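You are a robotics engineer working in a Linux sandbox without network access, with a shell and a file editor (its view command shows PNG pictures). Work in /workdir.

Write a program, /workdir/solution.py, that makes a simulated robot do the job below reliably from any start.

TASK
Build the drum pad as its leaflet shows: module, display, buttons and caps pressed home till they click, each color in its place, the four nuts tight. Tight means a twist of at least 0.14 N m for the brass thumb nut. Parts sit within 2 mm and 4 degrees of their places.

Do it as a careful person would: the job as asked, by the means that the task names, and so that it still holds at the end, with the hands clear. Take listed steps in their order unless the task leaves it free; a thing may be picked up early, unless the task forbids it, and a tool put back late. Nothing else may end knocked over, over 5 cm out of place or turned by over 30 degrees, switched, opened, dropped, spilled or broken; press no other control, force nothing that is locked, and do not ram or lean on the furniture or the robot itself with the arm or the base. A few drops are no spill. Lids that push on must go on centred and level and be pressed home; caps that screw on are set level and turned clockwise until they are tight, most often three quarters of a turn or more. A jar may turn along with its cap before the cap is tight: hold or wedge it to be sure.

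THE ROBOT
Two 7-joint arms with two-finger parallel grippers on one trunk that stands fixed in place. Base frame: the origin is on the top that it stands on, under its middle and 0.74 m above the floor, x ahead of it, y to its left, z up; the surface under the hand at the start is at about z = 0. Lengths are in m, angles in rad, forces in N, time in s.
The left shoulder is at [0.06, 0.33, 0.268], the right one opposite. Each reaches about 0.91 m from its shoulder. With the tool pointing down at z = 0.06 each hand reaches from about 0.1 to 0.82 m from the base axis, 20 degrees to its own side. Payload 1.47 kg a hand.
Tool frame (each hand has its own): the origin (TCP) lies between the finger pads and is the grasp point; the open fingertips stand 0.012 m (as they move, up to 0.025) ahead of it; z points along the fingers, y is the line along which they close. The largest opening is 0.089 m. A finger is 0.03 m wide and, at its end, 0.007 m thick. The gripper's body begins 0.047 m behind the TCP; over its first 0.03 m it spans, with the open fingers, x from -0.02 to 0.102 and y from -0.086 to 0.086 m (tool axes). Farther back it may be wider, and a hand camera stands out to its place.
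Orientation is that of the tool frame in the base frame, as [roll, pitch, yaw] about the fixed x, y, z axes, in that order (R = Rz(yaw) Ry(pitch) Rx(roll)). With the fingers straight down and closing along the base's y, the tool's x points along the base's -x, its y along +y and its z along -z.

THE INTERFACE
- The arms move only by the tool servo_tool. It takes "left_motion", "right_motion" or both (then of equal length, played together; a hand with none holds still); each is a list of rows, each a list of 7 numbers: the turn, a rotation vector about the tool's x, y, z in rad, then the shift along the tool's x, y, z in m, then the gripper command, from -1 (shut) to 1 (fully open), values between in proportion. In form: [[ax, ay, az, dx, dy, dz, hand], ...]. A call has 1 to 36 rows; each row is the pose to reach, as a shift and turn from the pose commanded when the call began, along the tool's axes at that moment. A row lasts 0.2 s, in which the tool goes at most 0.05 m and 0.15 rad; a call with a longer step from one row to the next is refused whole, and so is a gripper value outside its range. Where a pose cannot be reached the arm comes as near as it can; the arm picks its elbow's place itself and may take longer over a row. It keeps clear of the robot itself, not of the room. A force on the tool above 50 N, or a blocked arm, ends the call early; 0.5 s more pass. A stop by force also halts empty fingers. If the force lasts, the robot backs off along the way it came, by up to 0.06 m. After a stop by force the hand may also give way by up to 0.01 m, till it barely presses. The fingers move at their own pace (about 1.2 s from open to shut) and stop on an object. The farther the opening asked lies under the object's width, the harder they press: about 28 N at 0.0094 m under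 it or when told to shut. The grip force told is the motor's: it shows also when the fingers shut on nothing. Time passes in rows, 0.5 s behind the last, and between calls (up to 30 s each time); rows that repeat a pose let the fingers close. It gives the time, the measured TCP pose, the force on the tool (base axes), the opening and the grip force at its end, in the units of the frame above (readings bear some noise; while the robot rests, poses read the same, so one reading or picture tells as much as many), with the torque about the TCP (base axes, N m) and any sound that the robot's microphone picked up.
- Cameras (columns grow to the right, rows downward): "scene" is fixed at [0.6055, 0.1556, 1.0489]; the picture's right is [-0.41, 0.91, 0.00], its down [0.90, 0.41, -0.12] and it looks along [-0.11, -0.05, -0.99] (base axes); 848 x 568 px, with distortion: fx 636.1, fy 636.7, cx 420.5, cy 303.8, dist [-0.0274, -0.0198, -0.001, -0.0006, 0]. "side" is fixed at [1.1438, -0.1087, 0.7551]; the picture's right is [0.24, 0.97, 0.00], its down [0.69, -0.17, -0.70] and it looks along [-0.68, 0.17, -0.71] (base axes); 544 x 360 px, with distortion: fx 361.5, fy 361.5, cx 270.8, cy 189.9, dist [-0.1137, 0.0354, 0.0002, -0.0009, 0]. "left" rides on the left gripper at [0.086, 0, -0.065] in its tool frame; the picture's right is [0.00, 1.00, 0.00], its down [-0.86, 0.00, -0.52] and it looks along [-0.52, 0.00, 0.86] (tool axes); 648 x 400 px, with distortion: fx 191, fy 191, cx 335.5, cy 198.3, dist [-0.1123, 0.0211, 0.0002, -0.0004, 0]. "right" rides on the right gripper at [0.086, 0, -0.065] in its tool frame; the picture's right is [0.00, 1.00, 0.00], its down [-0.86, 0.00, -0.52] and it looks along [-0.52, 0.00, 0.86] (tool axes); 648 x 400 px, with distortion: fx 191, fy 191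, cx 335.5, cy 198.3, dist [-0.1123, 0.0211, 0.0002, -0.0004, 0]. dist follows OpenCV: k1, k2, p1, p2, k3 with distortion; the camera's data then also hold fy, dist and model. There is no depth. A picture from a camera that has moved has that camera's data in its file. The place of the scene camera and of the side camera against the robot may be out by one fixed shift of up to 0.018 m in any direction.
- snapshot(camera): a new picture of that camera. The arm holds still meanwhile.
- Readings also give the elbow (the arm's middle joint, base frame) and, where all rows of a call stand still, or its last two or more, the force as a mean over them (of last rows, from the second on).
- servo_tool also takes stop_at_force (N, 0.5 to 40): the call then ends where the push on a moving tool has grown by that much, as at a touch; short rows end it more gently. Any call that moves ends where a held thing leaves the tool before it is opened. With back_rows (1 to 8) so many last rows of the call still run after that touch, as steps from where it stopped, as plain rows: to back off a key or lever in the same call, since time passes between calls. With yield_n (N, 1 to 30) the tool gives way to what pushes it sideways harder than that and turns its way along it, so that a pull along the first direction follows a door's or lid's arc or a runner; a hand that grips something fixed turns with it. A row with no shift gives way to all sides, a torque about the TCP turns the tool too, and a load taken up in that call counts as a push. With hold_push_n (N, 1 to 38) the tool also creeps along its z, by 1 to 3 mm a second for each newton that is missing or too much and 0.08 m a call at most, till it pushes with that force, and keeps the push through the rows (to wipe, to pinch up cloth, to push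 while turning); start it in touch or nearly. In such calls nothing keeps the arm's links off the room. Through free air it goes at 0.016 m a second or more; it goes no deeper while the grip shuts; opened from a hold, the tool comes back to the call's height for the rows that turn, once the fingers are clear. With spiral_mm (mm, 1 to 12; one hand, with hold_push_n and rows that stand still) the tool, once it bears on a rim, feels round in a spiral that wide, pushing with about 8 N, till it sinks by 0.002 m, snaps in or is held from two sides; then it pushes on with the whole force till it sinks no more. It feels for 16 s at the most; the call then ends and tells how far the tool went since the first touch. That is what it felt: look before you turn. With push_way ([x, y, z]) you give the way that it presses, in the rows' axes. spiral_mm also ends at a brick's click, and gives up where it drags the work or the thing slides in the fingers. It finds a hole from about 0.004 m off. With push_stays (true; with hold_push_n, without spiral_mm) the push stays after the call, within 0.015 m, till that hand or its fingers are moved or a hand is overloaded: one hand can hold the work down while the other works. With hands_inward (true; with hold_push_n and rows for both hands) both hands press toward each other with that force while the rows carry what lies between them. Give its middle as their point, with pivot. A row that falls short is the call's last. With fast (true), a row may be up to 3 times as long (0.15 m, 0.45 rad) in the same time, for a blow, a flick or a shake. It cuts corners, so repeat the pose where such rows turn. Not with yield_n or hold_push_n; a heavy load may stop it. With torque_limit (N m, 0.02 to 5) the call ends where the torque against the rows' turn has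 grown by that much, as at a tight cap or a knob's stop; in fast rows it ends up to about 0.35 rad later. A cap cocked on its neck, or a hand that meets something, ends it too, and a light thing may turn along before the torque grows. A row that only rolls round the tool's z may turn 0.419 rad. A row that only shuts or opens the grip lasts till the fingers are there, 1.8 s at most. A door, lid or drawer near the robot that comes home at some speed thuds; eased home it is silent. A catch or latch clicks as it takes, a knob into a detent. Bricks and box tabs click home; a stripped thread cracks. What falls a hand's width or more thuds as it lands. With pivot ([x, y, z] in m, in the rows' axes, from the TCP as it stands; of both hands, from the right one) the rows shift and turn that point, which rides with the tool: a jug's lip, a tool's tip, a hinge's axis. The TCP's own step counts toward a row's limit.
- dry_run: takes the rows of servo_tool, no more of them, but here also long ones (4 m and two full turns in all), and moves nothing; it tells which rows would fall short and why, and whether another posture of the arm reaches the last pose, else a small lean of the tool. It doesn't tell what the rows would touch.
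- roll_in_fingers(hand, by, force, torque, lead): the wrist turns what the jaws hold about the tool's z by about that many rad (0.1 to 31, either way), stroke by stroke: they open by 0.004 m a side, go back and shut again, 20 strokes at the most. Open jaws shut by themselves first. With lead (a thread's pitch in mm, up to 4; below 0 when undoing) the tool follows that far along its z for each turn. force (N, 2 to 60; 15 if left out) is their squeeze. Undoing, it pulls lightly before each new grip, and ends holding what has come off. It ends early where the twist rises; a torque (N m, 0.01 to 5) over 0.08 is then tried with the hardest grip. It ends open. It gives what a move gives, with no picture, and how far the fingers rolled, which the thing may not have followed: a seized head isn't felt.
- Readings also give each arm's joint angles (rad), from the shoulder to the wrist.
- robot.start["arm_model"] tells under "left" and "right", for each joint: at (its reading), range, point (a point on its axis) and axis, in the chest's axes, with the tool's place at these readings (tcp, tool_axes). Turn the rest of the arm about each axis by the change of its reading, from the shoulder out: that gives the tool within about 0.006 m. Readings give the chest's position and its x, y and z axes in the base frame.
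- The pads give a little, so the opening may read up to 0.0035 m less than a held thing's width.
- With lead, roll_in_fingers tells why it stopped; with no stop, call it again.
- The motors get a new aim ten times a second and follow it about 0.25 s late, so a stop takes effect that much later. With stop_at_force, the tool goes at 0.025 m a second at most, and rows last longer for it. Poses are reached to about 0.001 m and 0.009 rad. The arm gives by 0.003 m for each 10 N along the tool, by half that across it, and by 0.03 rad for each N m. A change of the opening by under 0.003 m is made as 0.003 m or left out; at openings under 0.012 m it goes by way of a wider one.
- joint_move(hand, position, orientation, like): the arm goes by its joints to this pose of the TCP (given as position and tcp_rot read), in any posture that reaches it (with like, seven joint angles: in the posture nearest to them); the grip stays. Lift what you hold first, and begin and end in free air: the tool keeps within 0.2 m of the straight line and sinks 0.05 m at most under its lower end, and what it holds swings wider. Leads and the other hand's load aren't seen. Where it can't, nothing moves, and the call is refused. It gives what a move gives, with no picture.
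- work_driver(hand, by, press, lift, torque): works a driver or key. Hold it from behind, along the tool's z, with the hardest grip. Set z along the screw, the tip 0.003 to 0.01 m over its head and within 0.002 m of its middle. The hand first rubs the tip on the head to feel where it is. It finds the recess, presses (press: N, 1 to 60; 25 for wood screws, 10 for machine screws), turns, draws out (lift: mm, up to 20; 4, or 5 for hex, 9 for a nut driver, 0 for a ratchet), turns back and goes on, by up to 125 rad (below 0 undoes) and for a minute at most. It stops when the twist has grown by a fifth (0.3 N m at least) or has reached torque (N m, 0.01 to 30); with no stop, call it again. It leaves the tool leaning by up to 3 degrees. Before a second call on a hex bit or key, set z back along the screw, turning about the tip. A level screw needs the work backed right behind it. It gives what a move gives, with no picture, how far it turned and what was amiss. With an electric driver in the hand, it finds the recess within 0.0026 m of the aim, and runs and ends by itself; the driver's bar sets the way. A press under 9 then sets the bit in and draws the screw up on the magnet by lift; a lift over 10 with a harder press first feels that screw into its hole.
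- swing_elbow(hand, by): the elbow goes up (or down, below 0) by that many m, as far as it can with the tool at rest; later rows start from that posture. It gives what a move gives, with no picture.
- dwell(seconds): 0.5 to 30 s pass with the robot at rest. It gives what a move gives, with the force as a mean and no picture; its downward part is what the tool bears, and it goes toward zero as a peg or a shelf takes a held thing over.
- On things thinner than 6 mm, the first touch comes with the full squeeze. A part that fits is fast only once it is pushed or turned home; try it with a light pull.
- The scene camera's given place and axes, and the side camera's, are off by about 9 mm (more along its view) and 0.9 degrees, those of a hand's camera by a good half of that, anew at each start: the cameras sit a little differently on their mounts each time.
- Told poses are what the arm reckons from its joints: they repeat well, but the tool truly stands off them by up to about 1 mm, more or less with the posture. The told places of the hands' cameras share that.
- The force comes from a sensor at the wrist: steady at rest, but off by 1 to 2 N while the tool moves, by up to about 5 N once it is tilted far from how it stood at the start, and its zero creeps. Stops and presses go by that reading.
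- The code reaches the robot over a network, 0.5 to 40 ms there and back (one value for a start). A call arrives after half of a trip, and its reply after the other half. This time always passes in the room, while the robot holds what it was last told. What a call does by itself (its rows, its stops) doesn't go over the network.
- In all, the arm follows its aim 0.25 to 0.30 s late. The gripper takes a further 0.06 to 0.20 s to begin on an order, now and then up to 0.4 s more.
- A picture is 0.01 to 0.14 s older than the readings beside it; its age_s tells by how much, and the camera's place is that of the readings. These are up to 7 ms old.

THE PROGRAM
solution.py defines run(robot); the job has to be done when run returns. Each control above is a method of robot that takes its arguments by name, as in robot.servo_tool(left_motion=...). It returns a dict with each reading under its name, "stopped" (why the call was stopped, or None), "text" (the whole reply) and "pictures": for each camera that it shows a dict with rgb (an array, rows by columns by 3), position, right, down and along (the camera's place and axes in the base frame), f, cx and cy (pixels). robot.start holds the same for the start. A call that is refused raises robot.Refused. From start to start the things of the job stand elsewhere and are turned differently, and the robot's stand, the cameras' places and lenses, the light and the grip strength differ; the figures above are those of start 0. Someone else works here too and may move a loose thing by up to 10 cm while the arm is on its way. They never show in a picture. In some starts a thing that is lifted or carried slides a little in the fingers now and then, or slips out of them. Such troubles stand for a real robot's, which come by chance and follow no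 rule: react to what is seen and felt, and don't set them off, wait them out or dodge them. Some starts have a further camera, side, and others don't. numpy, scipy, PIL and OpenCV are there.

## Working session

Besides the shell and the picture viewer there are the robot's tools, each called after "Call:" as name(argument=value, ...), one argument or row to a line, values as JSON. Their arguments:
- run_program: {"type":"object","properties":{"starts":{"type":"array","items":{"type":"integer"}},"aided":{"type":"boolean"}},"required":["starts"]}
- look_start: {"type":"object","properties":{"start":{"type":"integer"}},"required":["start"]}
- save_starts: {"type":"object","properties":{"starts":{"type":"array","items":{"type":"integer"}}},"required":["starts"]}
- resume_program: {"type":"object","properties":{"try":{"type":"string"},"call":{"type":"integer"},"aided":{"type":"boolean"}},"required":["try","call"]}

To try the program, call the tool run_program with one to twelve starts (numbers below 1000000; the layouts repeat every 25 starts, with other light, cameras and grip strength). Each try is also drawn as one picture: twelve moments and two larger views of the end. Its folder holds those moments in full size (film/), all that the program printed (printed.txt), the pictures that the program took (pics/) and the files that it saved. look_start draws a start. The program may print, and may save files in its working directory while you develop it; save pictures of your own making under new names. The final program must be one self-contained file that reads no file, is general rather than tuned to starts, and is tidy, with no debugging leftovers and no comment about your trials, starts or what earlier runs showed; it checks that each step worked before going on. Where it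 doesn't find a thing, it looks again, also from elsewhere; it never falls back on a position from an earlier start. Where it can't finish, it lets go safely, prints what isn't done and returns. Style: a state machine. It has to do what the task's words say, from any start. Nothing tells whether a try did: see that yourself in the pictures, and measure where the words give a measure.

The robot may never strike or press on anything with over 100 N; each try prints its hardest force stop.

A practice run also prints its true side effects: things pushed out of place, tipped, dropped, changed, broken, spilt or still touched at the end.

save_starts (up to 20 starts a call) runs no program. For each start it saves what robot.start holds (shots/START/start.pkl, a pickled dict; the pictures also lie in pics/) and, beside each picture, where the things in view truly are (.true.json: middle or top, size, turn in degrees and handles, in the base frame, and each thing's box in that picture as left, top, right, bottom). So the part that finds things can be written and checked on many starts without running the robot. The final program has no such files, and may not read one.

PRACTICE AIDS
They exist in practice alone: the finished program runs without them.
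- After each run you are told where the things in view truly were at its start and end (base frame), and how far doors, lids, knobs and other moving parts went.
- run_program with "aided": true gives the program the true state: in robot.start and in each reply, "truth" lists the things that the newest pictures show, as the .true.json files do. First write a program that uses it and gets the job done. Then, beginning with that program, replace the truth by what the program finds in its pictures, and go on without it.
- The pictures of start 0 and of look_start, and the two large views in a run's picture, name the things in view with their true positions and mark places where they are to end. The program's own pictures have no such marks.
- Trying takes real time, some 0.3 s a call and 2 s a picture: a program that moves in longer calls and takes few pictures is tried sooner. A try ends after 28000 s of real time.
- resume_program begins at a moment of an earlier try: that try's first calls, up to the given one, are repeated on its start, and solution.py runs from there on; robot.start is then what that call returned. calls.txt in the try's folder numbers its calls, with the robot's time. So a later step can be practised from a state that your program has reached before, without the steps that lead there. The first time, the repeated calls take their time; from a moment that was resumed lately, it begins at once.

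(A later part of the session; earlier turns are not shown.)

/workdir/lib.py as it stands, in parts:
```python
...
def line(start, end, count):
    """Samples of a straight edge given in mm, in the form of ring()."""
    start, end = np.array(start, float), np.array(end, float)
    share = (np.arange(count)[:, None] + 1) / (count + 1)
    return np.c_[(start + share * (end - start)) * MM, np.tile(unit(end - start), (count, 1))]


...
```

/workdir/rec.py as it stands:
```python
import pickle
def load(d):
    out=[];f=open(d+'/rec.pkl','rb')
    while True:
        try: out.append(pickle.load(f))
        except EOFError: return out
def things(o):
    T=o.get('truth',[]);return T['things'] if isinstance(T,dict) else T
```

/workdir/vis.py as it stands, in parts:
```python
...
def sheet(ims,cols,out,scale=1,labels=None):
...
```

```bash
cd /workdir; for d in $(ls -d runs/* | tail -2); do echo $d; cut -c1-200 $d/out.txt; done
```

```text
runs/013_start0
wall 1798526779.4905
home left True dt 3.2 err [-0.5  0.1  0. ] [-0.002 -0.004  0.006] q [-0.48 -0.7   0.03  2.26  0.02  1.58 -0.02] dq [-0.05 -0.01  0.03  0.    0.02 -0.   -0.02]
home right True dt 3.2 err [-0.3 -0.6 -0.4] [0.002 0.002 0.   ] q [-0.6  -0.7   0.1   2.26  0.06  1.58 -0.09] dq [-0.16 -0.    0.1  -0.    0.06  0.   -0.09]
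case [ 0.41  -0.048  0.049] 136.0
board [0.176 0.135 0.025] 136.0
plate [ 0.605 -0.273  0.027] 136.0
   #5 10.5 swing_elbow {'right hand out of reach, approached as far as the arm can': 'row 1'}
survey0 right True dt 4.1 err [0.4 0.1 0. ] [-0.001  0.001  0.003] q [-0.16  0.34  0.37  1.91 -0.15  0.92  1.4 ] dq [-0.34  0.02  0.37 -0.01 -0.15  0.01  0.1 ]
   #8 14.2 swing_elbow {'right hand out of reach, approached as far as the arm can': 'row 1'}
survey1 right True dt 3.7 err [ 0.  -0.6 -0.2] [ 0.002 -0.002 -0.001] q [-0.39  0.36  0.45  1.93 -0.19  0.9  -1.17] dq [-0.41  0.03  0.45 -0.   -0.19  0.01  0.13]
   #10 16.8 servo_tool {'stopped': 'stopped in row 5 (right hand): the arm was blocked (upper arm on something outside); the c', 'the right upper arm leant on something, up to 38 N': '', 'hardest pres
survey2 right False dt 2.6 err [-10.5  -6.   10.6] [-0.     0.009  0.02 ] q [ 0.11  0.98  0.22  0.79 -0.18  1.4   0.04] dq [-0.1  -0.08  0.22  0.12 -0.18 -0.02  0.04]
   #12 17.8 dwell {'hardest press of base, trunk or arm so far': '33 N', 'stops so far': '1'}
  drift [-0.1 -0.1 -0.1] [0. 0. 0.]
   #13 19.8 servo_tool {'hardest press of base, trunk or arm so far': '33 N', 'stops so far': '1'}
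survey3 right True dt 2.0 err [ 0.8 -0.8 -0.4] [0.    0.    0.001] q [ 0.19  0.66  0.28  1.38 -0.19  1.13  0.1 ] dq [-0.21  0.02  0.28 -0.01 -0.19  0.01  0.11]
   #15 21.0 servo_tool {'hardest press of base, trunk or arm so far': '33 N', 'stops so far': '1'}
survey4 right True dt 1.2 err [ 0.5 -0.2  0.1] [ 0.002 -0.001 -0.001] q [ 0.31  0.51  0.38  1.64 -0.21  1.04  0.13] dq [-0.31  0.03  0.38 -0.   -0.21  0.01  0.13]
   #17 23.4 servo_tool {'hardest press of base, trunk or arm so far': '33 N', 'stops so far': '1'}
   #18 24.3 swing_elbow {'right hand out of reach, approached as far as the arm can': 'row 1', 'hardest press of base, trunk or arm so far': '33 N', 'stops so far': '1'}
survey5 right True dt 3.3 err [0.1 0.6 0.5] [ 0.    -0.004 -0.001] q [-0.03  0.02  0.51  2.31 -0.01  0.81 -1.13] dq [-0.5  -0.    0.51  0.   -0.01 -0.    0.01]
   #20 26.5 servo_tool {'hardest press of base, trunk or arm so far': '33 N', 'stops so far': '1'}
   #21 27.4 swing_elbow {'right hand out of reach, approached as far as the arm can': 'row 1', 'hardest press of base, trunk or arm so far': '33 N', 'stops so far': '1'}
survey6 right True dt 3.1 err [-0.1  0.5  0.4] [ 0.001 -0.    -0.001] q [ 0.11  0.02  0.56  2.31 -0.02  0.82  1.16] dq [-0.56  0.    0.56 -0.   -0.02  0.    0.01]
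TARGET 22 brass thumb nut [ 0.722 -0.038  0.009] 49 141.0
   #23 29.8 servo_tool {'hardest press of base, trunk or arm so far': '33 N', 'stops so far': '1'}
A right True dt 2.4 err [-0.5 -0.2 -0.5] [0.001 0.001 0.001] q [ 0.13  0.92  0.49  1.11 -0.41  1.2   0.19] dq [-0.28  0.06  0.49 -0.01 -0.41  0.05  0.19]
no posture right [ 0.722 -0.038  0.085] B
TARGET 24 round display [ 0.578 -0.081  0.019] 0 -94.0
   #25 32.0 servo_tool {'hardest press of base, trunk or arm so far': '33 N', 'stops so far': '1'}
   #26 33.1 swing_elbow {'right hand out of reach, approached as far as the arm can': 'row 1', 'hardest press of base, trunk or arm so far': '33 N', 'stops so far': '1'}
A right True dt 3.3 err [ 0.4 -0.1  0.6] [-0.001 -0.001 -0.   ] q [ 0.1   0.36  0.37  1.98 -0.17  0.84  0.12] dq [-0.34  0.02  0.37 -0.01 -0.17  0.01  0.12]
   #28 34.4 servo_tool {'hardest press of base, trunk or arm so far': '33 N', 'stops so far': '1'}
B right True dt 1.3 err [0.9 0.2 0. ] [ 0.002  0.002 -0.002] q [ 0.22  0.53  0.26  1.77 -0.17  0.87  0.58] dq [-0.23  0.02  0.26 -0.01 -0.17  0.01  0.11]
TARGET 29 brass thumb nut [ 0.673 -0.135  0.016] 0 174.0
   #30 35.6 servo_tool {'hardest press of base, trunk or arm so far': '33 N', 'stops so far': '1'}
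A right True dt 1.2 err [ 0.8 -1.1  0.4] [-0.001  0.002  0.001] q [ 0.06  0.57  0.29  1.65 -0.19  0.96  0.12] dq [-0.24  0.02  0.29 -0.01 -0.19  0.01  0.12]
   #32 36.7 servo_tool {'hardest press of base, trunk or arm so far': '33 N', 'stops so far': '1'}
B right True dt 1.1 err [ 0.4 -0.4  0.1] [0.002 0.    0.002] q [ 0.12  0.76  0.26  1.39 -0.2   1.02  0.17] dq [-0.19  0.02  0.26 -0.01 -0.2   0.01  0.11]
   #34 39.1 servo_tool {'hardest press of base, trunk or arm so far': '33 N', 'stops so far': '1'}
home right True dt 2.4 err [-0.3  0.1  0.1] [ 0.005 -0.005  0.001] q [-0.35 -0.7  -0.06  2.26 -0.03  1.58  0.04] dq [ 0.08 -0.   -0.06  0.   -0.03  0.    0.04]
   #35 41.0 servo_tool {'stopped': 'stopped in row 7 (left hand): the arm was blocked; the commanded pose is now the measured ', 'the left upper arm leant on something, up to 23 N': '', 'hardest press
   #36 42.5 swing_elbow {'left hand out of reach, approached as far as the arm can': 'row 1', 'hardest press of base, trunk or arm so far': '33 N', 'stops so far': '2'}
survey0 left False dt 3.4 err [28.8 47.4 61. ] [0.015 0.006 0.039] q [ 0.84 -1.1   0.13  2.9   0.11  1.36  1.1 ] dq [-0.38 -0.22  0.13 -0.1   0.11  0.34 -0.31]
   #38 45.1 servo_tool {'hardest press of base, trunk or arm so far': '33 N', 'stops so far': '2'}
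   #39 46.3 swing_elbow {'left hand out of reach, approached as far as the arm can': 'row 1', 'hardest press of base, trunk or arm so far': '33 N', 'stops so far': '2'}
survey1 left True dt 3.8 err [ 0.1 -1.  -0.1] [ 0.001 -0.002 -0.001] q [ 1.06 -0.87 -0.26  3.02 -0.24  1.   -1.24] dq [ 0.22 -0.01 -0.26 -0.01 -0.24  0.02  0.18]
no view left survey2
   #41 48.5 servo_tool {'hardest press of base, trunk or arm so far': '33 N', 'stops so far': '2'}
survey3 left True dt 2.2 err [ 0.5 -1.4  0.7] [-0.003  0.001 -0.002] q [ 0.46 -0.48 -0.12  2.74 -0.07  0.88  0.06] dq [ 0.12 -0.   -0.12 -0.   -0.07  0.    0.06]
   #43 50.5 servo_tool {'hardest press of base, trunk or arm so far': '33 N', 'stops so far': '2'}
survey4 left True dt 2.0 err [-0.5 -1.3  0.8] [ 0.    -0.003 -0.002] q [ 0.54  0.01 -0.07  2.28  0.    0.85  0.  ] dq [ 0.08 -0.   -0.07  0.    0.   -0.    0.  ]
   #45 52.7 servo_tool {'hardest press of base, trunk or arm so far': '33 N', 'stops so far': '2'}
survey5 left True dt 2.2 err [ 0.1 -1.2  0.5] [ 0.002 -0.004 -0.007] q [ 0.76  0.04  0.18  2.28 -0.02  0.82  1.15] dq [-0.17  0.    0.18 -0.   -0.02  0.    0.01]
   #47 55.7 servo_tool {'hardest press of base, trunk or arm so far': '33 N', 'stops so far': '2'}
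survey6 left True dt 3.0 err [-1.  -2.2  0.1] [-0.004 -0.    -0.003] q [ 0.59  0.04  0.15  2.28 -0.    0.82 -1.14] dq [-0.14 -0.    0.15  0.   -0.   -0.    0.  ]
TARGET 48 controller module [0.569 0.014 0.016] 0 -129.0
   #49 57.5 servo_tool {'hardest press of base, trunk or arm so far': '33 N', 'stops so far': '2'}
A left True dt 1.8 err [-0.9 -2.7  1.1] [-0.003 -0.006 -0.005] q [ 0.65  0.41 -0.1   1.87  0.05  0.86 -0.04] dq [ 0.1  -0.   -0.1   0.    0.05 -0.   -0.04]
   #51 58.9 servo_tool {'hardest press of base, trunk or arm so far': '33 N', 'stops so far': '2'}
B left True dt 1.4 err [-1.1 -3.1  0.5] [ 0.    -0.002 -0.007] q [ 0.52  0.59  0.05  1.65 -0.04  0.9  -0.76] dq [-0.03  0.    0.05 -0.   -0.03  0.    0.02]
TARGET 52 arcade button [0.34  0.346 0.018] 113 27.0
   #53 62.0 servo_tool {'hardest press of base, trunk or arm so far': '33 N', 'stops so far': '2'}
A left True dt 3.1 err [ 1.1 -1.5 -0.3] [-0.003 -0.002 -0.007] q [ 0.09 -0.7  -0.17  3.01 -0.15  0.83  0.1 ] dq [ 0.14 -0.   -0.17 -0.   -0.15  0.    0.1 ]
   #55 63.3 servo_tool {'hardest press of base, trunk or arm so far': '33 N', 'stops so far': '2'}
B left True dt 1.3 err [ 1.  -1.6 -0.1] [-0.002 -0.002 -0.006] q [ 0.23 -0.41 -0.32  2.88 -0.21  0.65 -0.41] dq [ 0.29 -0.02 -0.32 -0.   -0.21  0.01  0.15]
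TARGET 56 brass thumb nut [0.351 0.115 0.016] 0 29.0
   #57 64.7 servo_tool {'hardest press of base, trunk or arm so far': '33 N', 'stops so far': '2'}
A left True dt 1.4 err [-0.  -1.5  0.2] [ 0.002  0.001 -0.008] q [ 0.58 -0.32  0.07  2.76  0.03  0.7  -0.02] dq [-0.06  0.    0.07 -0.    0.03  0.   -0.02]
   #59 66.3 servo_tool {'hardest press of base, trunk or arm so far': '33 N', 'stops so far': '2'}
B left True dt 1.6 err [ 0.3 -2.1  0.5] [ 0.002  0.001 -0.006] q [ 0.65 -0.1  -0.01  2.61 -0.    0.63 -0.65] dq [ 0.01  0.   -0.01 -0.01 -0.    0.    0.  ]
TARGET 60 brass thumb nut [0.575 0.09  0.016] 0 166.0
   #61 68.7 servo_tool {'hardest press of base, trunk or arm so far': '33 N', 'stops so far': '2'}
A left True dt 2.4 err [-0.8 -3.1  0.4] [ 0.004 -0.004 -0.006] q [ 0.54  0.32 -0.1   2.    0.04  0.82 -0.02] dq [ 0.1   0.   -0.1  -0.    0.04  0.   -0.02]
   #63 70.1 servo_tool {'hardest press of base, trunk or arm so far': '33 N', 'stops so far': '2'}
B left True dt 1.4 err [-0.9 -2.8  0.5] [ 0.001 -0.004 -0.007] q [ 0.66  0.5  -0.24  1.8   0.15  0.85  0.67] dq [ 0.22  0.01 -0.24 -0.    0.15  0.   -0.1 ]
TARGET 64 arcade button [0.336 0.17  0.023] 84 -62.0
   #65 71.9 servo_tool {'hardest press of base, trunk or arm so far': '33 N', 'stops so far': '2'}
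A left True dt 1.8 err [-0.5 -1.  -0.1] [-0.003 -0.005 -0.009] q [ 0.72 -0.52 -0.22  2.9  -0.16  0.75  0.11] dq [ 0.19 -0.01 -0.22  0.   -0.16  0.    0.11]
   #67 73.7 servo_tool {'hardest press of base, trunk or arm so far': '33 N', 'stops so far': '2'}
   #68 74.6 swing_elbow {'left hand out of reach, approached as far as the arm can': 'row 1', 'hardest press of base, trunk or arm so far': '33 N', 'stops so far': '2'}
B left True dt 2.7 err [-0.3 -1.6  0.2] [-0.004 -0.005 -0.003] q [ 1.01 -0.28 -0.51  2.76 -0.23  0.63 -1.25] dq [ 0.48 -0.04 -0.51 -0.   -0.23  0.01  0.17]
   #70 77.2 servo_tool {'hardest press of base, trunk or arm so far': '33 N', 'stops so far': '2'}
home left True dt 2.6 err [ 0.  -0.8  0.2] [-0.003 -0.002 -0.001] q [ 0.08 -0.75 -0.32  2.25 -0.21  1.61  0.27] dq [ 0.52 -0.06 -0.32 -0.01 -0.21  0.04  0.27]
wall 1798526888.1119
runs/013_start1
wall 1798526778.9322
home left True dt 3.2 err [-0.6  0.1  0.7] [-0.002  0.006 -0.001] q [ 0.08 -0.75 -0.32  2.25 -0.22  1.62  0.27] dq [ 0.52 -0.05 -0.32 -0.01 -0.21  0.04  0.27]
home right True dt 3.1 err [ 0.2 -0.1  0.1] [-0.002 -0.001 -0.004] q [-0.28 -0.7  -0.1   2.26 -0.07  1.58  0.09] dq [ 0.16 -0.01 -0.1  -0.   -0.07  0.    0.09]
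case [0.49  0.004 0.049] 88.0
board [0.442 0.295 0.025] 92.0
plate [ 0.457 -0.299  0.027] 88.0
survey0 right True dt 2.8 err [-0.2  0.3 -0.4] [ 0.002 -0.001  0.001] q [-0.3  -0.16  0.48  2.49  0.11  0.8   1.24] dq [-0.48 -0.02  0.48  0.    0.11  0.   -0.08]
survey1 right True dt 2.5 err [-0.  -0.5  0.1] [ 0.003  0.003 -0.002] q [-0.16 -0.12  0.13  2.5   0.02  0.77 -1.35] dq [-0.13  0.    0.13 -0.    0.02  0.   -0.02]
survey2 right True dt 1.8 err [0.5 0.4 0.3] [-0.003  0.003 -0.001] q [-0.1   0.36  0.06  1.82 -0.03  0.97  0.02] dq [-0.05  0.    0.06 -0.01 -0.03  0.01  0.02]
  drift [-0.5 -0.1 -0.1] [0.    0.    0.002]
survey3 right True dt 1.2 err [ 0.4  0.7 -0.1] [-0.002  0.004 -0.   ] q [ 0.06  0.42  0.16  1.74 -0.08  1.    0.05] dq [-0.14  0.01  0.16 -0.01 -0.08  0.01  0.05]
survey4 right True dt 1.1 err [ 0.1  1.1 -0.2] [-0.     0.004  0.002] q [ 0.22  0.6   0.28  1.47 -0.17  1.1   0.1 ] dq [-0.21  0.02  0.28 -0.01 -0.17  0.02  0.1 ]
   #16 19.3 swing_elbow {'right hand out of reach, approached as far as the arm can': 'row 1'}
survey5 right True dt 2.6 err [ 0.  -0.5 -0.2] [-0.     0.001  0.001] q [-0.01  0.21  0.53  2.1  -0.14  0.87 -1.03] dq [-0.51  0.03  0.53 -0.   -0.14  0.01  0.1 ]
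survey6 right True dt 2.1 err [-0.2  0.3 -0.4] [ 0.003  0.002 -0.001] q [ 0.32  0.2   0.36  2.1  -0.09  0.86  1.2 ] dq [-0.35  0.01  0.36  0.   -0.09 -0.    0.06]
TARGET 19 arcade button [ 0.69  -0.014  0.017] 105 18.0
A right True dt 1.8 err [0.3 0.5 0.1] [ 0.002 -0.001 -0.001] q [ 0.22  0.8   0.37  1.28 -0.29  1.11  0.15] dq [-0.24  0.03  0.37 -0.   -0.29  0.02  0.15]
   #23 25.9 swing_elbow {'right hand out of reach, approached as far as the arm can': 'row 1'}
B right True dt 2.7 err [ 0.1 -0.3 -0.3] [-0.002 -0.002 -0.001] q [ 0.3   1.07  0.37  0.85 -0.35  1.26 -1.11] dq [-0.17  0.03  0.37 -0.   -0.35  0.02  0.13]
TARGET 24 controller module [ 0.592 -0.224  0.016] 0 166.0
A right True dt 2.0 err [ 0.5 -0.1  0.1] [ 0.001 -0.002 -0.001] q [ 0.04  0.25  0.17  2.11 -0.06  0.78  0.04] dq [-0.16  0.    0.17 -0.   -0.06 -0.    0.04]
B right True dt 0.9 err [-0.2  0.3 -0.5] [0.    0.002 0.004] q [ 0.06  0.42  0.15  1.92 -0.09  0.8   0.06] dq [-0.14  0.    0.15 -0.   -0.09  0.    0.06]
TARGET 28 brass thumb nut [ 0.597 -0.03   0.016] 0 -107.0
A right True dt 1.5 err [ 0.   0.4 -0.4] [0.001 0.001 0.003] q [ 0.27  0.48  0.27  1.79 -0.16  0.89  0.1 ] dq [-0.24  0.02  0.27  0.   -0.16  0.    0.1 ]
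B right True dt 1.6 err [ 0.5 -0.1 -0.5] [0.    0.004 0.004] q [ 0.18  0.69  0.42  1.55 -0.32  0.97 -0.8 ] dq [-0.33  0.05  0.42 -0.01 -0.32  0.03  0.18]
TARGET 32 brass thumb nut [ 0.564 -0.149  0.016] 0 -66.0
A right True dt 1.7 err [ 0.1 -0.1  0.3] [ 0.001 -0.005 -0.001] q [ 0.1   0.23  0.26  2.14 -0.08  0.77  0.06] dq [-0.25  0.    0.26  0.01 -0.08 -0.01  0.06]
B right True dt 1.6 err [ 0.8  0.4 -0.3] [-0.003  0.     0.   ] q [ 0.01  0.43  0.36  1.95 -0.21  0.81 -0.81] dq [-0.33  0.03  0.36 -0.01 -0.21  0.02  0.14]
TARGET 36 brass thumb nut [ 0.607 -0.087  0.016] 0 -76.0
A right True dt 1.6 err [ 0.7  0.2 -0.1] [-0.     0.004  0.003] q [ 0.2   0.42  0.24  1.87 -0.13  0.87  0.08] dq [-0.22  0.01  0.24 -0.01 -0.13  0.01  0.08]
B right True dt 1.7 err [-0.2  0.4 -0.6] [ 0.    -0.002 -0.001] q [ 0.07  0.63  0.43  1.65 -0.31  0.93 -1.06] dq [-0.35  0.05  0.43 -0.   -0.31  0.03  0.19]
home right True dt 2.6 err [-0.1 -0.5  0. ] [0.004 0.    0.   ] q [-0.6  -0.7   0.1   2.26  0.07  1.58 -0.08] dq [-0.16 -0.    0.1  -0.    0.07  0.   -0.08]
survey0 left True dt 1.7 err [-1.1  0.   0. ] [0.001 0.001 0.004] q [ 0.07 -0.19  0.13  2.54  0.03  0.8   1.31] dq [-0.13 -0.    0.13  0.    0.03  0.   -0.02]
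survey1 left True dt 2.6 err [-0.2  0.4  0. ] [-0.     0.002 -0.002] q [ 0.21 -0.18 -0.24  2.55 -0.06  0.77 -1.29] dq [ 0.23 -0.   -0.24 -0.   -0.06  0.    0.04]
survey2 left True dt 1.7 err [-0.2 -0.1 -0.9] [-0.004  0.005  0.001] q [ 0.24  0.46 -0.34  1.7   0.18  1.02 -0.12] dq [ 0.29  0.03 -0.34 -0.01  0.18  0.02 -0.11]
  drift [-0.3  0.   0.4] [ 0.    -0.001 -0.003]
survey3 left True dt 1.3 err [-0.6 -0.6 -0.3] [-0.     0.002  0.002] q [ 0.39  0.47 -0.23  1.67  0.12  1.02 -0.07] dq [ 0.19  0.01 -0.23 -0.    0.12  0.01 -0.07]
survey4 left True dt 1.2 err [-0.5 -0.4  0.5] [-0.001  0.002  0.002] q [ 0.52  0.6  -0.12  1.45  0.08  1.1  -0.04] dq [ 0.09  0.   -0.12 -0.    0.08  0.   -0.04]
survey5 left True dt 1.6 err [-1.   0.7  0.3] [-0.002 -0.003  0.001] q [ 0.84  0.18 -0.19  2.11  0.04  0.85  1.1 ] dq [ 0.19 -0.   -0.19  0.01  0.04 -0.01 -0.03]
survey6 left True dt 2.2 err [-0.3  0.4 -0.1] [0.    0.002 0.001] q [ 0.53  0.18 -0.04  2.1   0.01  0.86 -1.14] dq [ 0.04  0.   -0.04 -0.    0.01  0.   -0.01]
TARGET 56 arcade button [0.685 0.043 0.018] 63 24.0
A left True dt 1.7 err [-0.2 -0.  -0.7] [-0.     0.003 -0.001] q [ 0.61  0.72 -0.25  1.4   0.19  1.05 -0.11] dq [ 0.18  0.02 -0.25 -0.01  0.19  0.01 -0.11]
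B left True dt 1.1 err [0.3 0.  0.2] [-0.002 -0.001  0.004] q [ 0.55  0.95 -0.21  1.05  0.19  1.16 -0.15] dq [ 0.12  0.01 -0.21 -0.    0.19  0.01 -0.08]
TARGET 60 round display [0.653 0.244 0.019] 0 85.0
A left True dt 1.7 err [-0.7  0.6  0.3] [-0.004  0.001 -0.004] q [ 0.49  0.44 -0.39  1.87  0.22  0.88 -0.15] dq [ 0.35  0.03 -0.39 -0.    0.22  0.02 -0.15]
B left True dt 1.2 err [-0.4  0.6 -0.1] [-0.001  0.005 -0.   ] q [ 0.36  0.61 -0.26  1.64  0.18  0.92 -0.66] dq [ 0.21  0.02 -0.26 -0.01  0.19  0.02 -0.12]
TARGET 64 arcade button [0.502 0.157 0.023] 84 88.0
A left True dt 1.5 err [-0.7  0.1  0.7] [-0.003  0.001  0.   ] q [ 0.64  0.04 -0.26  2.38  0.02  0.72 -0.01] dq [ 0.26 -0.   -0.26  0.    0.02  0.   -0.01]
B left True dt 1.4 err [-0.1  0.4  0.2] [-0.001 -0.001  0.005] q [ 0.73  0.24 -0.36  2.21  0.13  0.71  0.67] dq [ 0.36  0.01 -0.36  0.    0.13  0.   -0.09]
TARGET 68 arcade button [0.645 0.305 0.028] 0 90.0
A left True dt 1.5 err [-0.4  0.5 -0.5] [0.002 0.002 0.   ] q [ 0.39  0.39 -0.38  1.94  0.18  0.85 -0.13] dq [ 0.35  0.03 -0.38 -0.    0.18  0.01 -0.13]
B left True dt 0.9 err [-0.6 -0.2 -0.2] [ 0.003 -0.002  0.   ] q [ 0.32  0.57 -0.33  1.72  0.22  0.89 -0.22] dq [ 0.28  0.02 -0.33  0.    0.22  0.01 -0.14]
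TARGET 72 brass thumb nut [0.616 0.046 0.016] 0 -165.0
A left True dt 1.7 err [-0.2  0.6  0.4] [ 0.001 -0.    -0.001] q [ 0.65  0.49 -0.21  1.75  0.12  0.91 -0.08] dq [ 0.18  0.01 -0.21  0.    0.12  0.   -0.08]
B left True dt 1.4 err [ 0.   0.3 -0.2] [-0.002 -0.     0.   ] q [ 0.51  0.67 -0.04  1.52  0.04  0.96 -0.8 ] dq [ 0.03 -0.   -0.04  0.    0.04 -0.   -0.02]
home left True dt 2.5 err [-0.8  0.5  0. ] [-0.002  0.003  0.002] q [ 0.02 -0.74 -0.28  2.25 -0.19  1.61  0.24] dq [ 0.45 -0.04 -0.28 -0.01 -0.19  0.03  0.24]
wall 1798526881.5756
```

View /workdir/runs/013_start0/film.png

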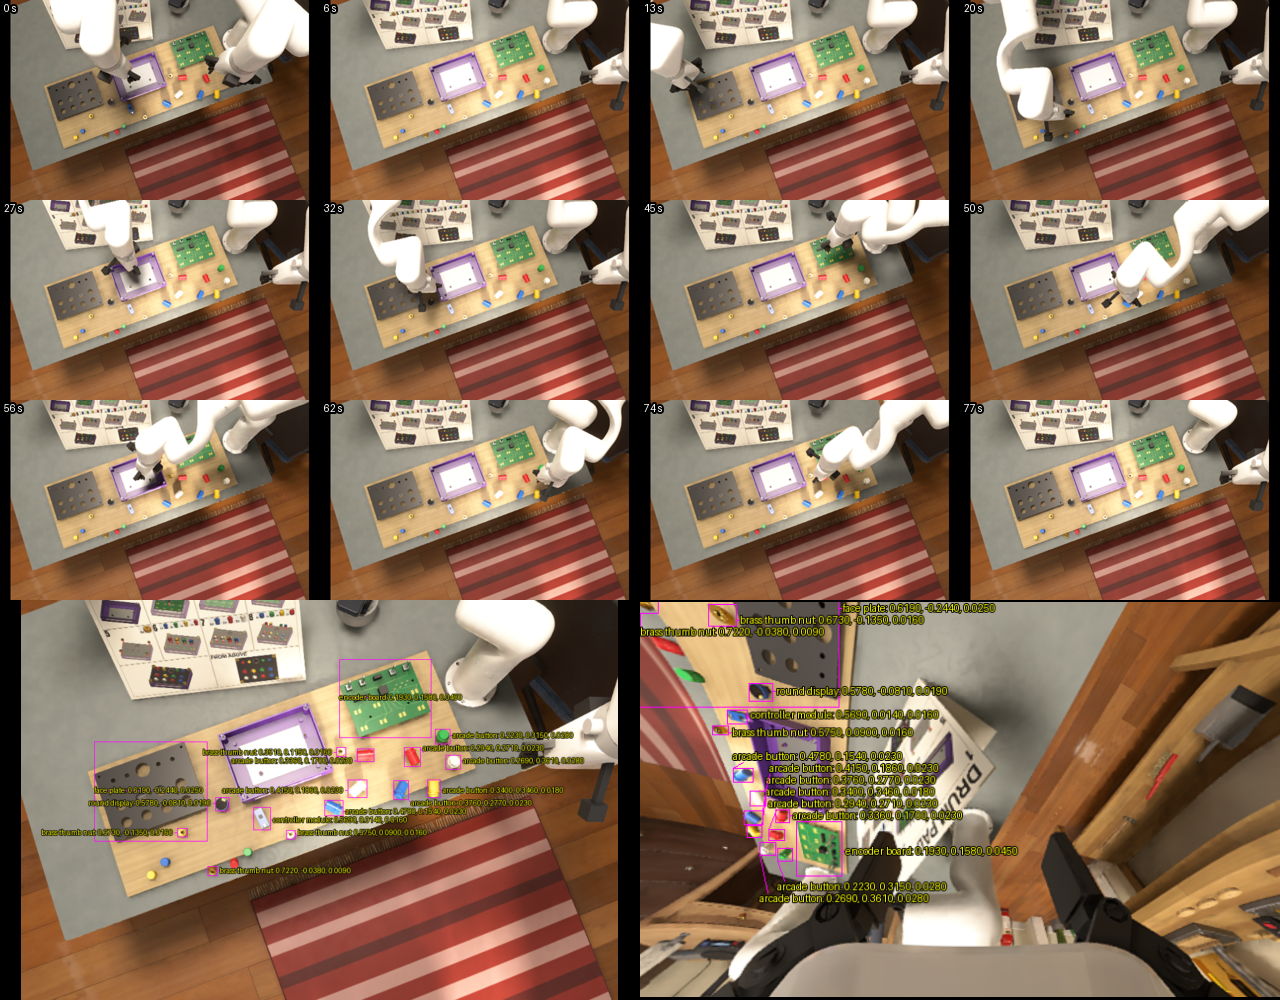

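```bash
cd /workdir; python - <<'EOF'
import rec
r=rec.load('runs/013_start0')
for k in (10,35): print(k,r[k][2]['text'],'\n')
EOF
ls runs/013_start0/film
```

```text
10 clock: 16.8
left_position: [0.3042, 0.4439, 0.36]
left_tcp_rot: [3.138, -0.004, 0.44]
left_ft_force: [-0.1, 0.1, -0.2]
left_ft_torque: [-0.02, -0.01, 0.0]
left_gripper_width: 0.0889
left_finger_force: 0.1
left_joint angles: [-0.48, -0.702, 0.026, 2.262, 0.019, 1.578, -0.021]
left_elbow: [-0.072, 0.26, 0.5258]
right_position: [0.7413, -0.1893, 0.1556]
right_tcp_rot: [-3.14, 0.009, 0.229]
right_ft_force: [0.1, 0.2, 0.0]
right_ft_torque: [-0.03, 0.01, -0.01]
right_gripper_width: 0.0889
right_finger_force: 0.0
right_joint angles: [0.112, 0.976, 0.216, 0.791, -0.18, 1.398, 0.038]
right_elbow: [0.3282, -0.2891, 0.39]
right joints allow a turn about the tool's z of: [3.142, -3.142]
the right upper arm leant on something, up to 38 N
chest position: [0.0, -0.0002, 0.2681]
chest axes: [[1.0, 0.0, 0.0], [0.0, 1.0, 0.0], [0.0, 0.0, 1.0]]
hardest press of base, trunk or arm so far: 33 N
stops so far: 1
stopped in row 5 (right hand): the arm was blocked (upper arm on something outside); the commanded pose is now the measured one 

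35 clock: 41.0
left_position: [0.163, 0.1745, 0.1963]
left_tcp_rot: [-3.124, 0.0, 0.229]
left_ft_force: [-0.1, 0.2, 0.0]
left_ft_torque: [-0.03, -0.02, 0.0]
left_gripper_width: 0.0889
left_finger_force: 0.1
left_joint angles: [-0.035, -1.489, 0.698, 2.831, 0.689, 1.733, 0.391]
left_elbow: [-0.2268, 0.2861, 0.3319]
right_position: [0.3043, -0.4442, 0.3604]
right_tcp_rot: [-3.14, 0.002, -0.434]
right_ft_force: [0.0, 0.4, -0.1]
right_ft_torque: [-0.07, 0.0, -0.01]
right_gripper_width: 0.0889
right_finger_force: 0.1
right_joint angles: [-0.353, -0.698, -0.054, 2.257, -0.033, 1.583, 0.04]
right_elbow: [-0.08, -0.2819, 0.526]
left joints allow a turn about the tool's z of: [5.585, -0.175]
the left upper arm leant on something, up to 23 N
chest position: [0.0, -0.0002, 0.2681]
chest axes: [[1.0, 0.0, 0.0], [0.0, 1.0, 0.0], [0.0, 0.0, 1.0]]
hardest press of base, trunk or arm so far: 33 N
stops so far: 2
stopped in row 7 (left hand): the arm was blocked; the commanded pose is now the measured one 

00_0s.png
01_6s.png
02_13s.png
03_20s.png
04_27s.png
05_32s.png
06_45s.png
07_50s.png
08_56s.png
09_62s.png
10_74s.png
11_77s.png
```

```bash
cd /workdir; python - <<'EOF'
import vis,glob,os
fs=[f'shots/{s}/pics/000_side.png' for s in range(25) if os.path.exists(f'shots/{s}/pics/000_side.png')]
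print([f.split('/')[1] for f in fs])
vis.sheet(fs[:12],3,'v/a.png',1,[f.split('/')[1] for f in fs])
EOF
```

```text
['0', '1', '2', '3', '4', '5', '6', '7', '8', '9', '10', '11', '12', '13', '14', '15', '16', '17', '18', '19', '20', '21', '22', '23', '24']
```

View /workdir/v/a.png

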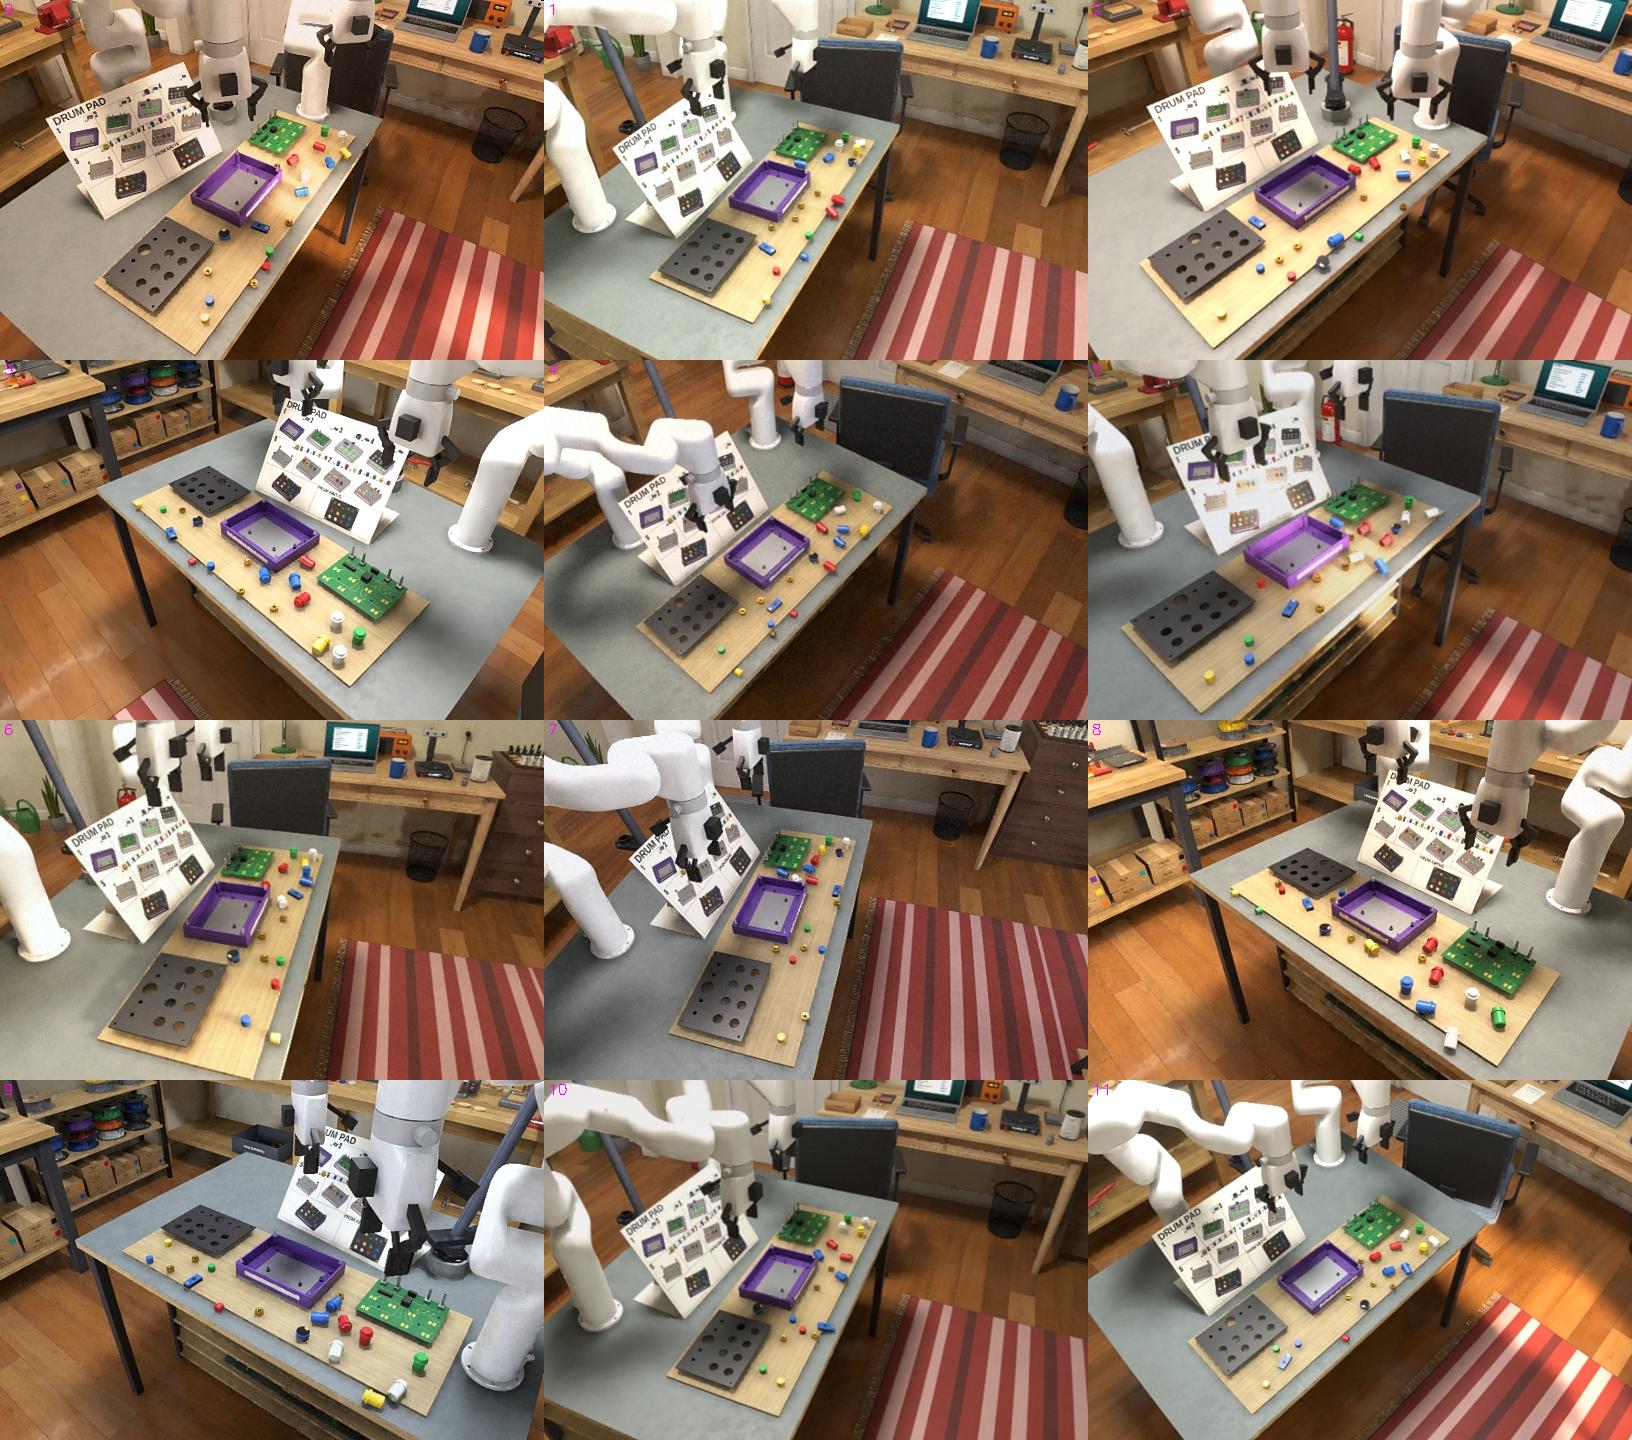

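```bash
cd /workdir; python - <<'EOF'
import vis,glob,os,cv2,numpy as np
from PIL import Image
fs=[f'shots/{s}/pics/000_scene.png' for s in (0,2,9,12,1,3,4,6,8)]
vis.sheet(fs,3,'v/a.png',0.7,[f.split('/')[1] for f in fs])
fs=sorted(glob.glob('runs/013_start0/pics/*left.png'));print(fs)
vis.sheet([fs[i] for i in (1,2,3,4,9,11)],2,'v/b.png',1)
EOF
```

```text
['runs/013_start0/pics/000_left.png', 'runs/013_start0/pics/043_left.png', 'runs/013_start0/pics/047_left.png', 'runs/013_start0/pics/049_left.png', 'runs/013_start0/pics/052_left.png', 'runs/013_start0/pics/054_left.png', 'runs/013_start0/pics/057_left.png', 'runs/013_start0/pics/059_left.png', 'runs/013_start0/pics/061_left.png', 'runs/013_start0/pics/064_left.png', 'runs/013_start0/pics/066_left.png', 'runs/013_start0/pics/068_left.png', 'runs/013_start0/pics/070_left.png', 'runs/013_start0/pics/073_left.png', 'runs/013_start0/pics/075_left.png', 'runs/013_start0/pics/077_left.png', 'runs/013_start0/pics/081_left.png']
```

View /workdir/v/a.png

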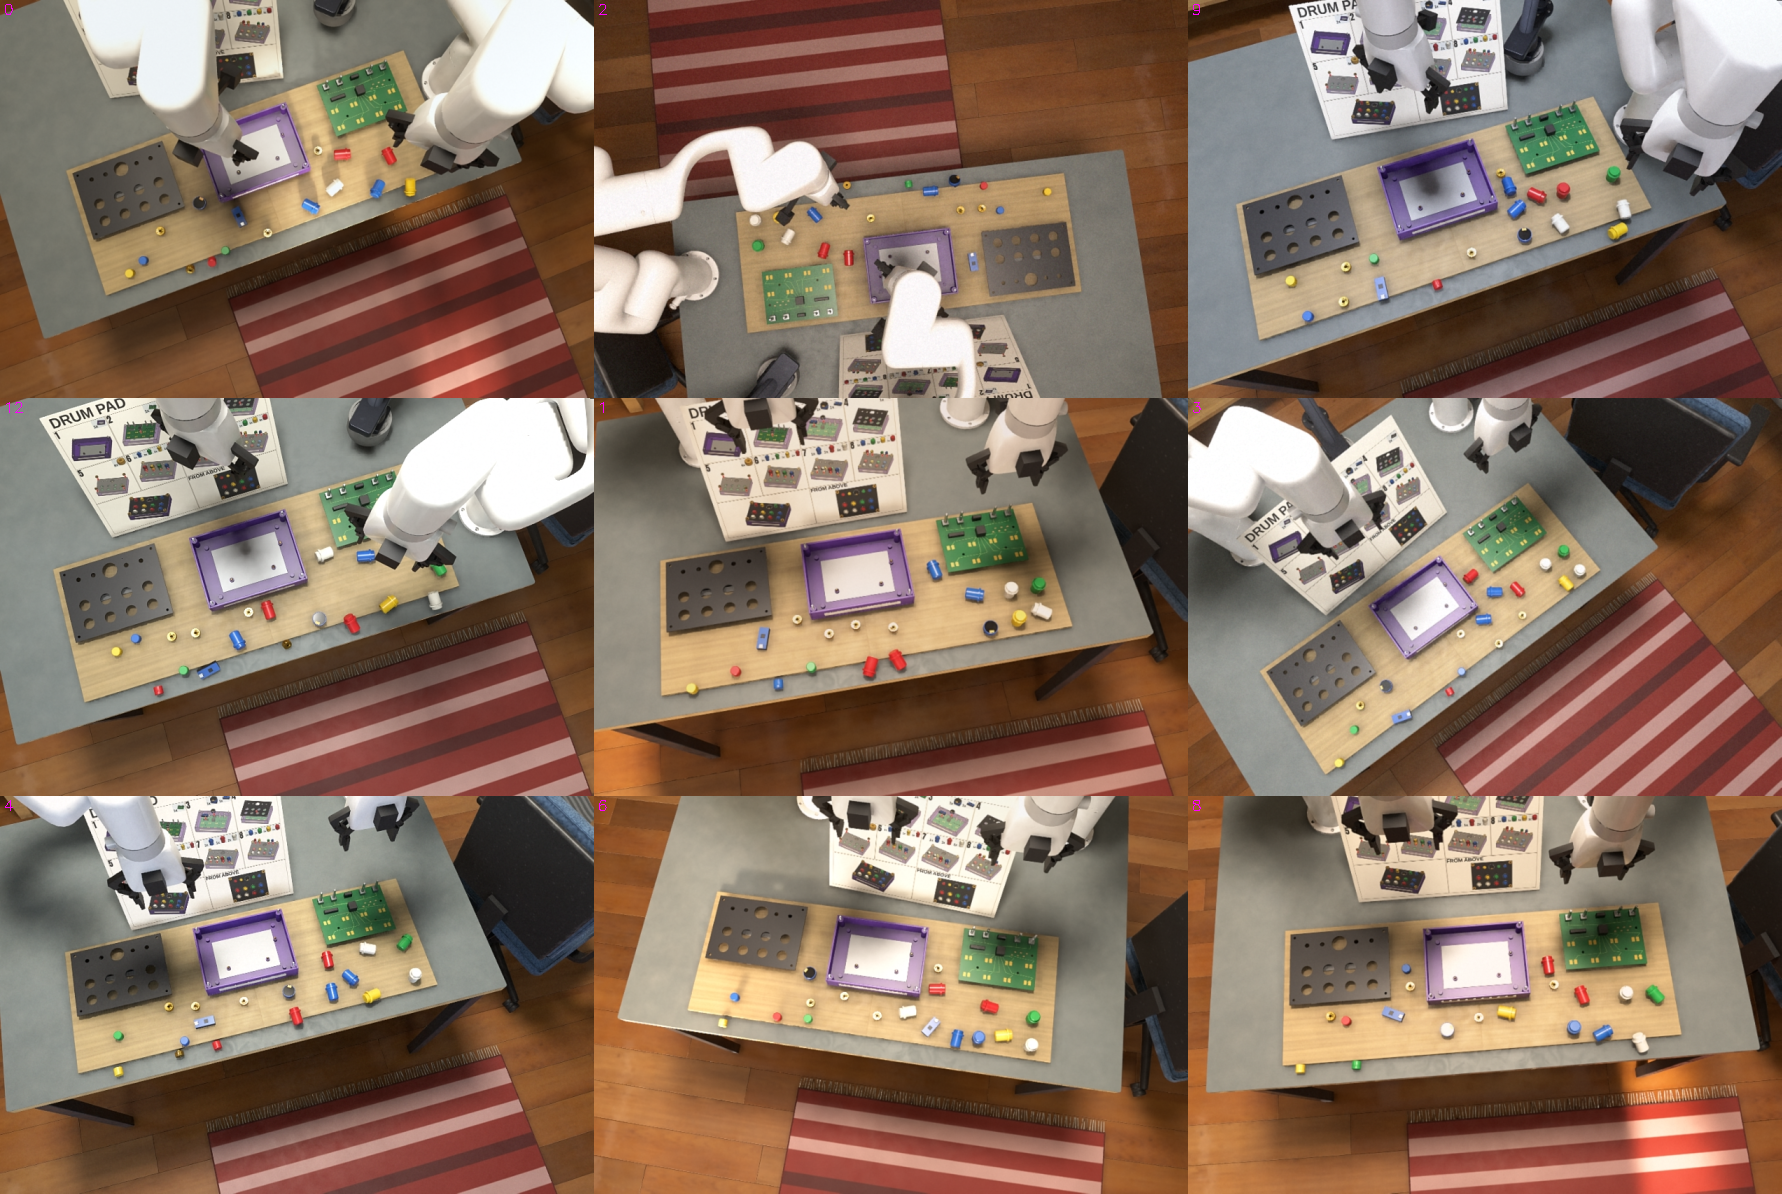

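View /workdir/v/b.png

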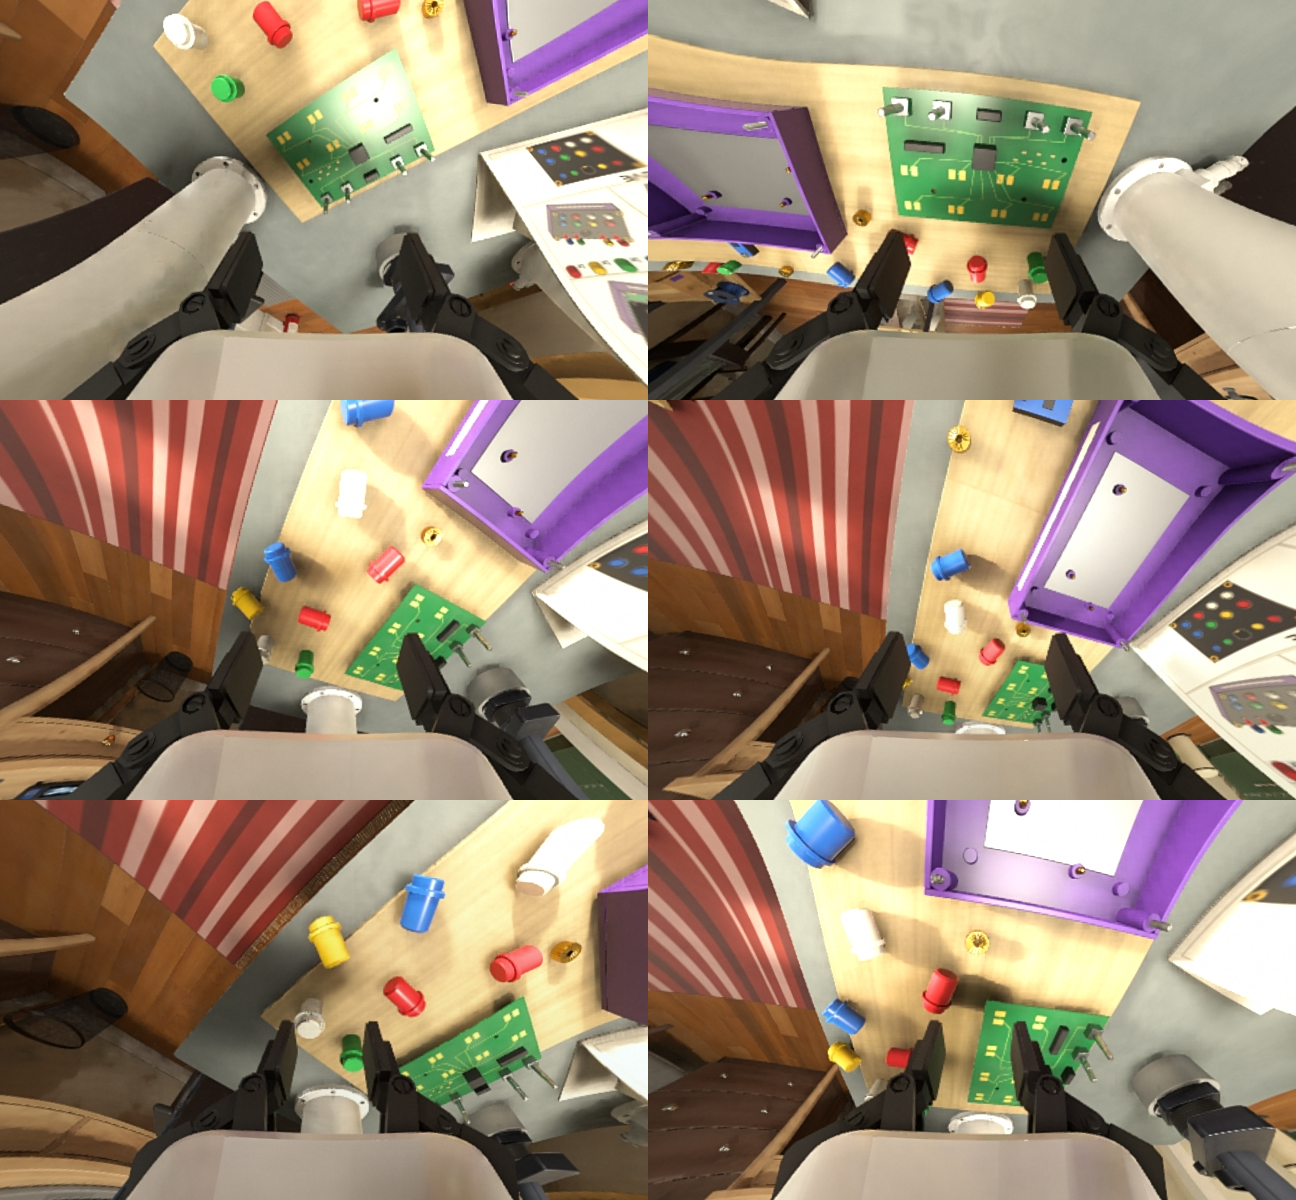

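```bash
cd /workdir; python - <<'EOF'
import vis,cv2,numpy as np
from PIL import Image
ims=[]
for f,box in (('shots/12/pics/000_scene.png',(0,0,450,260)),('shots/12/pics/000_side.png',None)):
    im=np.array(Image.open(f).convert('RGB'));print(im.shape)
    if box: im=im[box[1]:box[3],box[0]:box[2]]
    im=cv2.resize(im,None,fx=2,fy=2,interpolation=cv2.INTER_CUBIC)
    for x in range(0,im.shape[1],100): cv2.line(im,(x,0),(x,im.shape[0]),(0,255,255),1)
    for y in range(0,im.shape[0],100): cv2.line(im,(0,y),(im.shape[1],y),(0,255,255),1)
    ims.append(im)
vis.sheet(ims,2,'v/a.png')
EOF
```

```text
(568, 848, 3)
(360, 544, 3)
```

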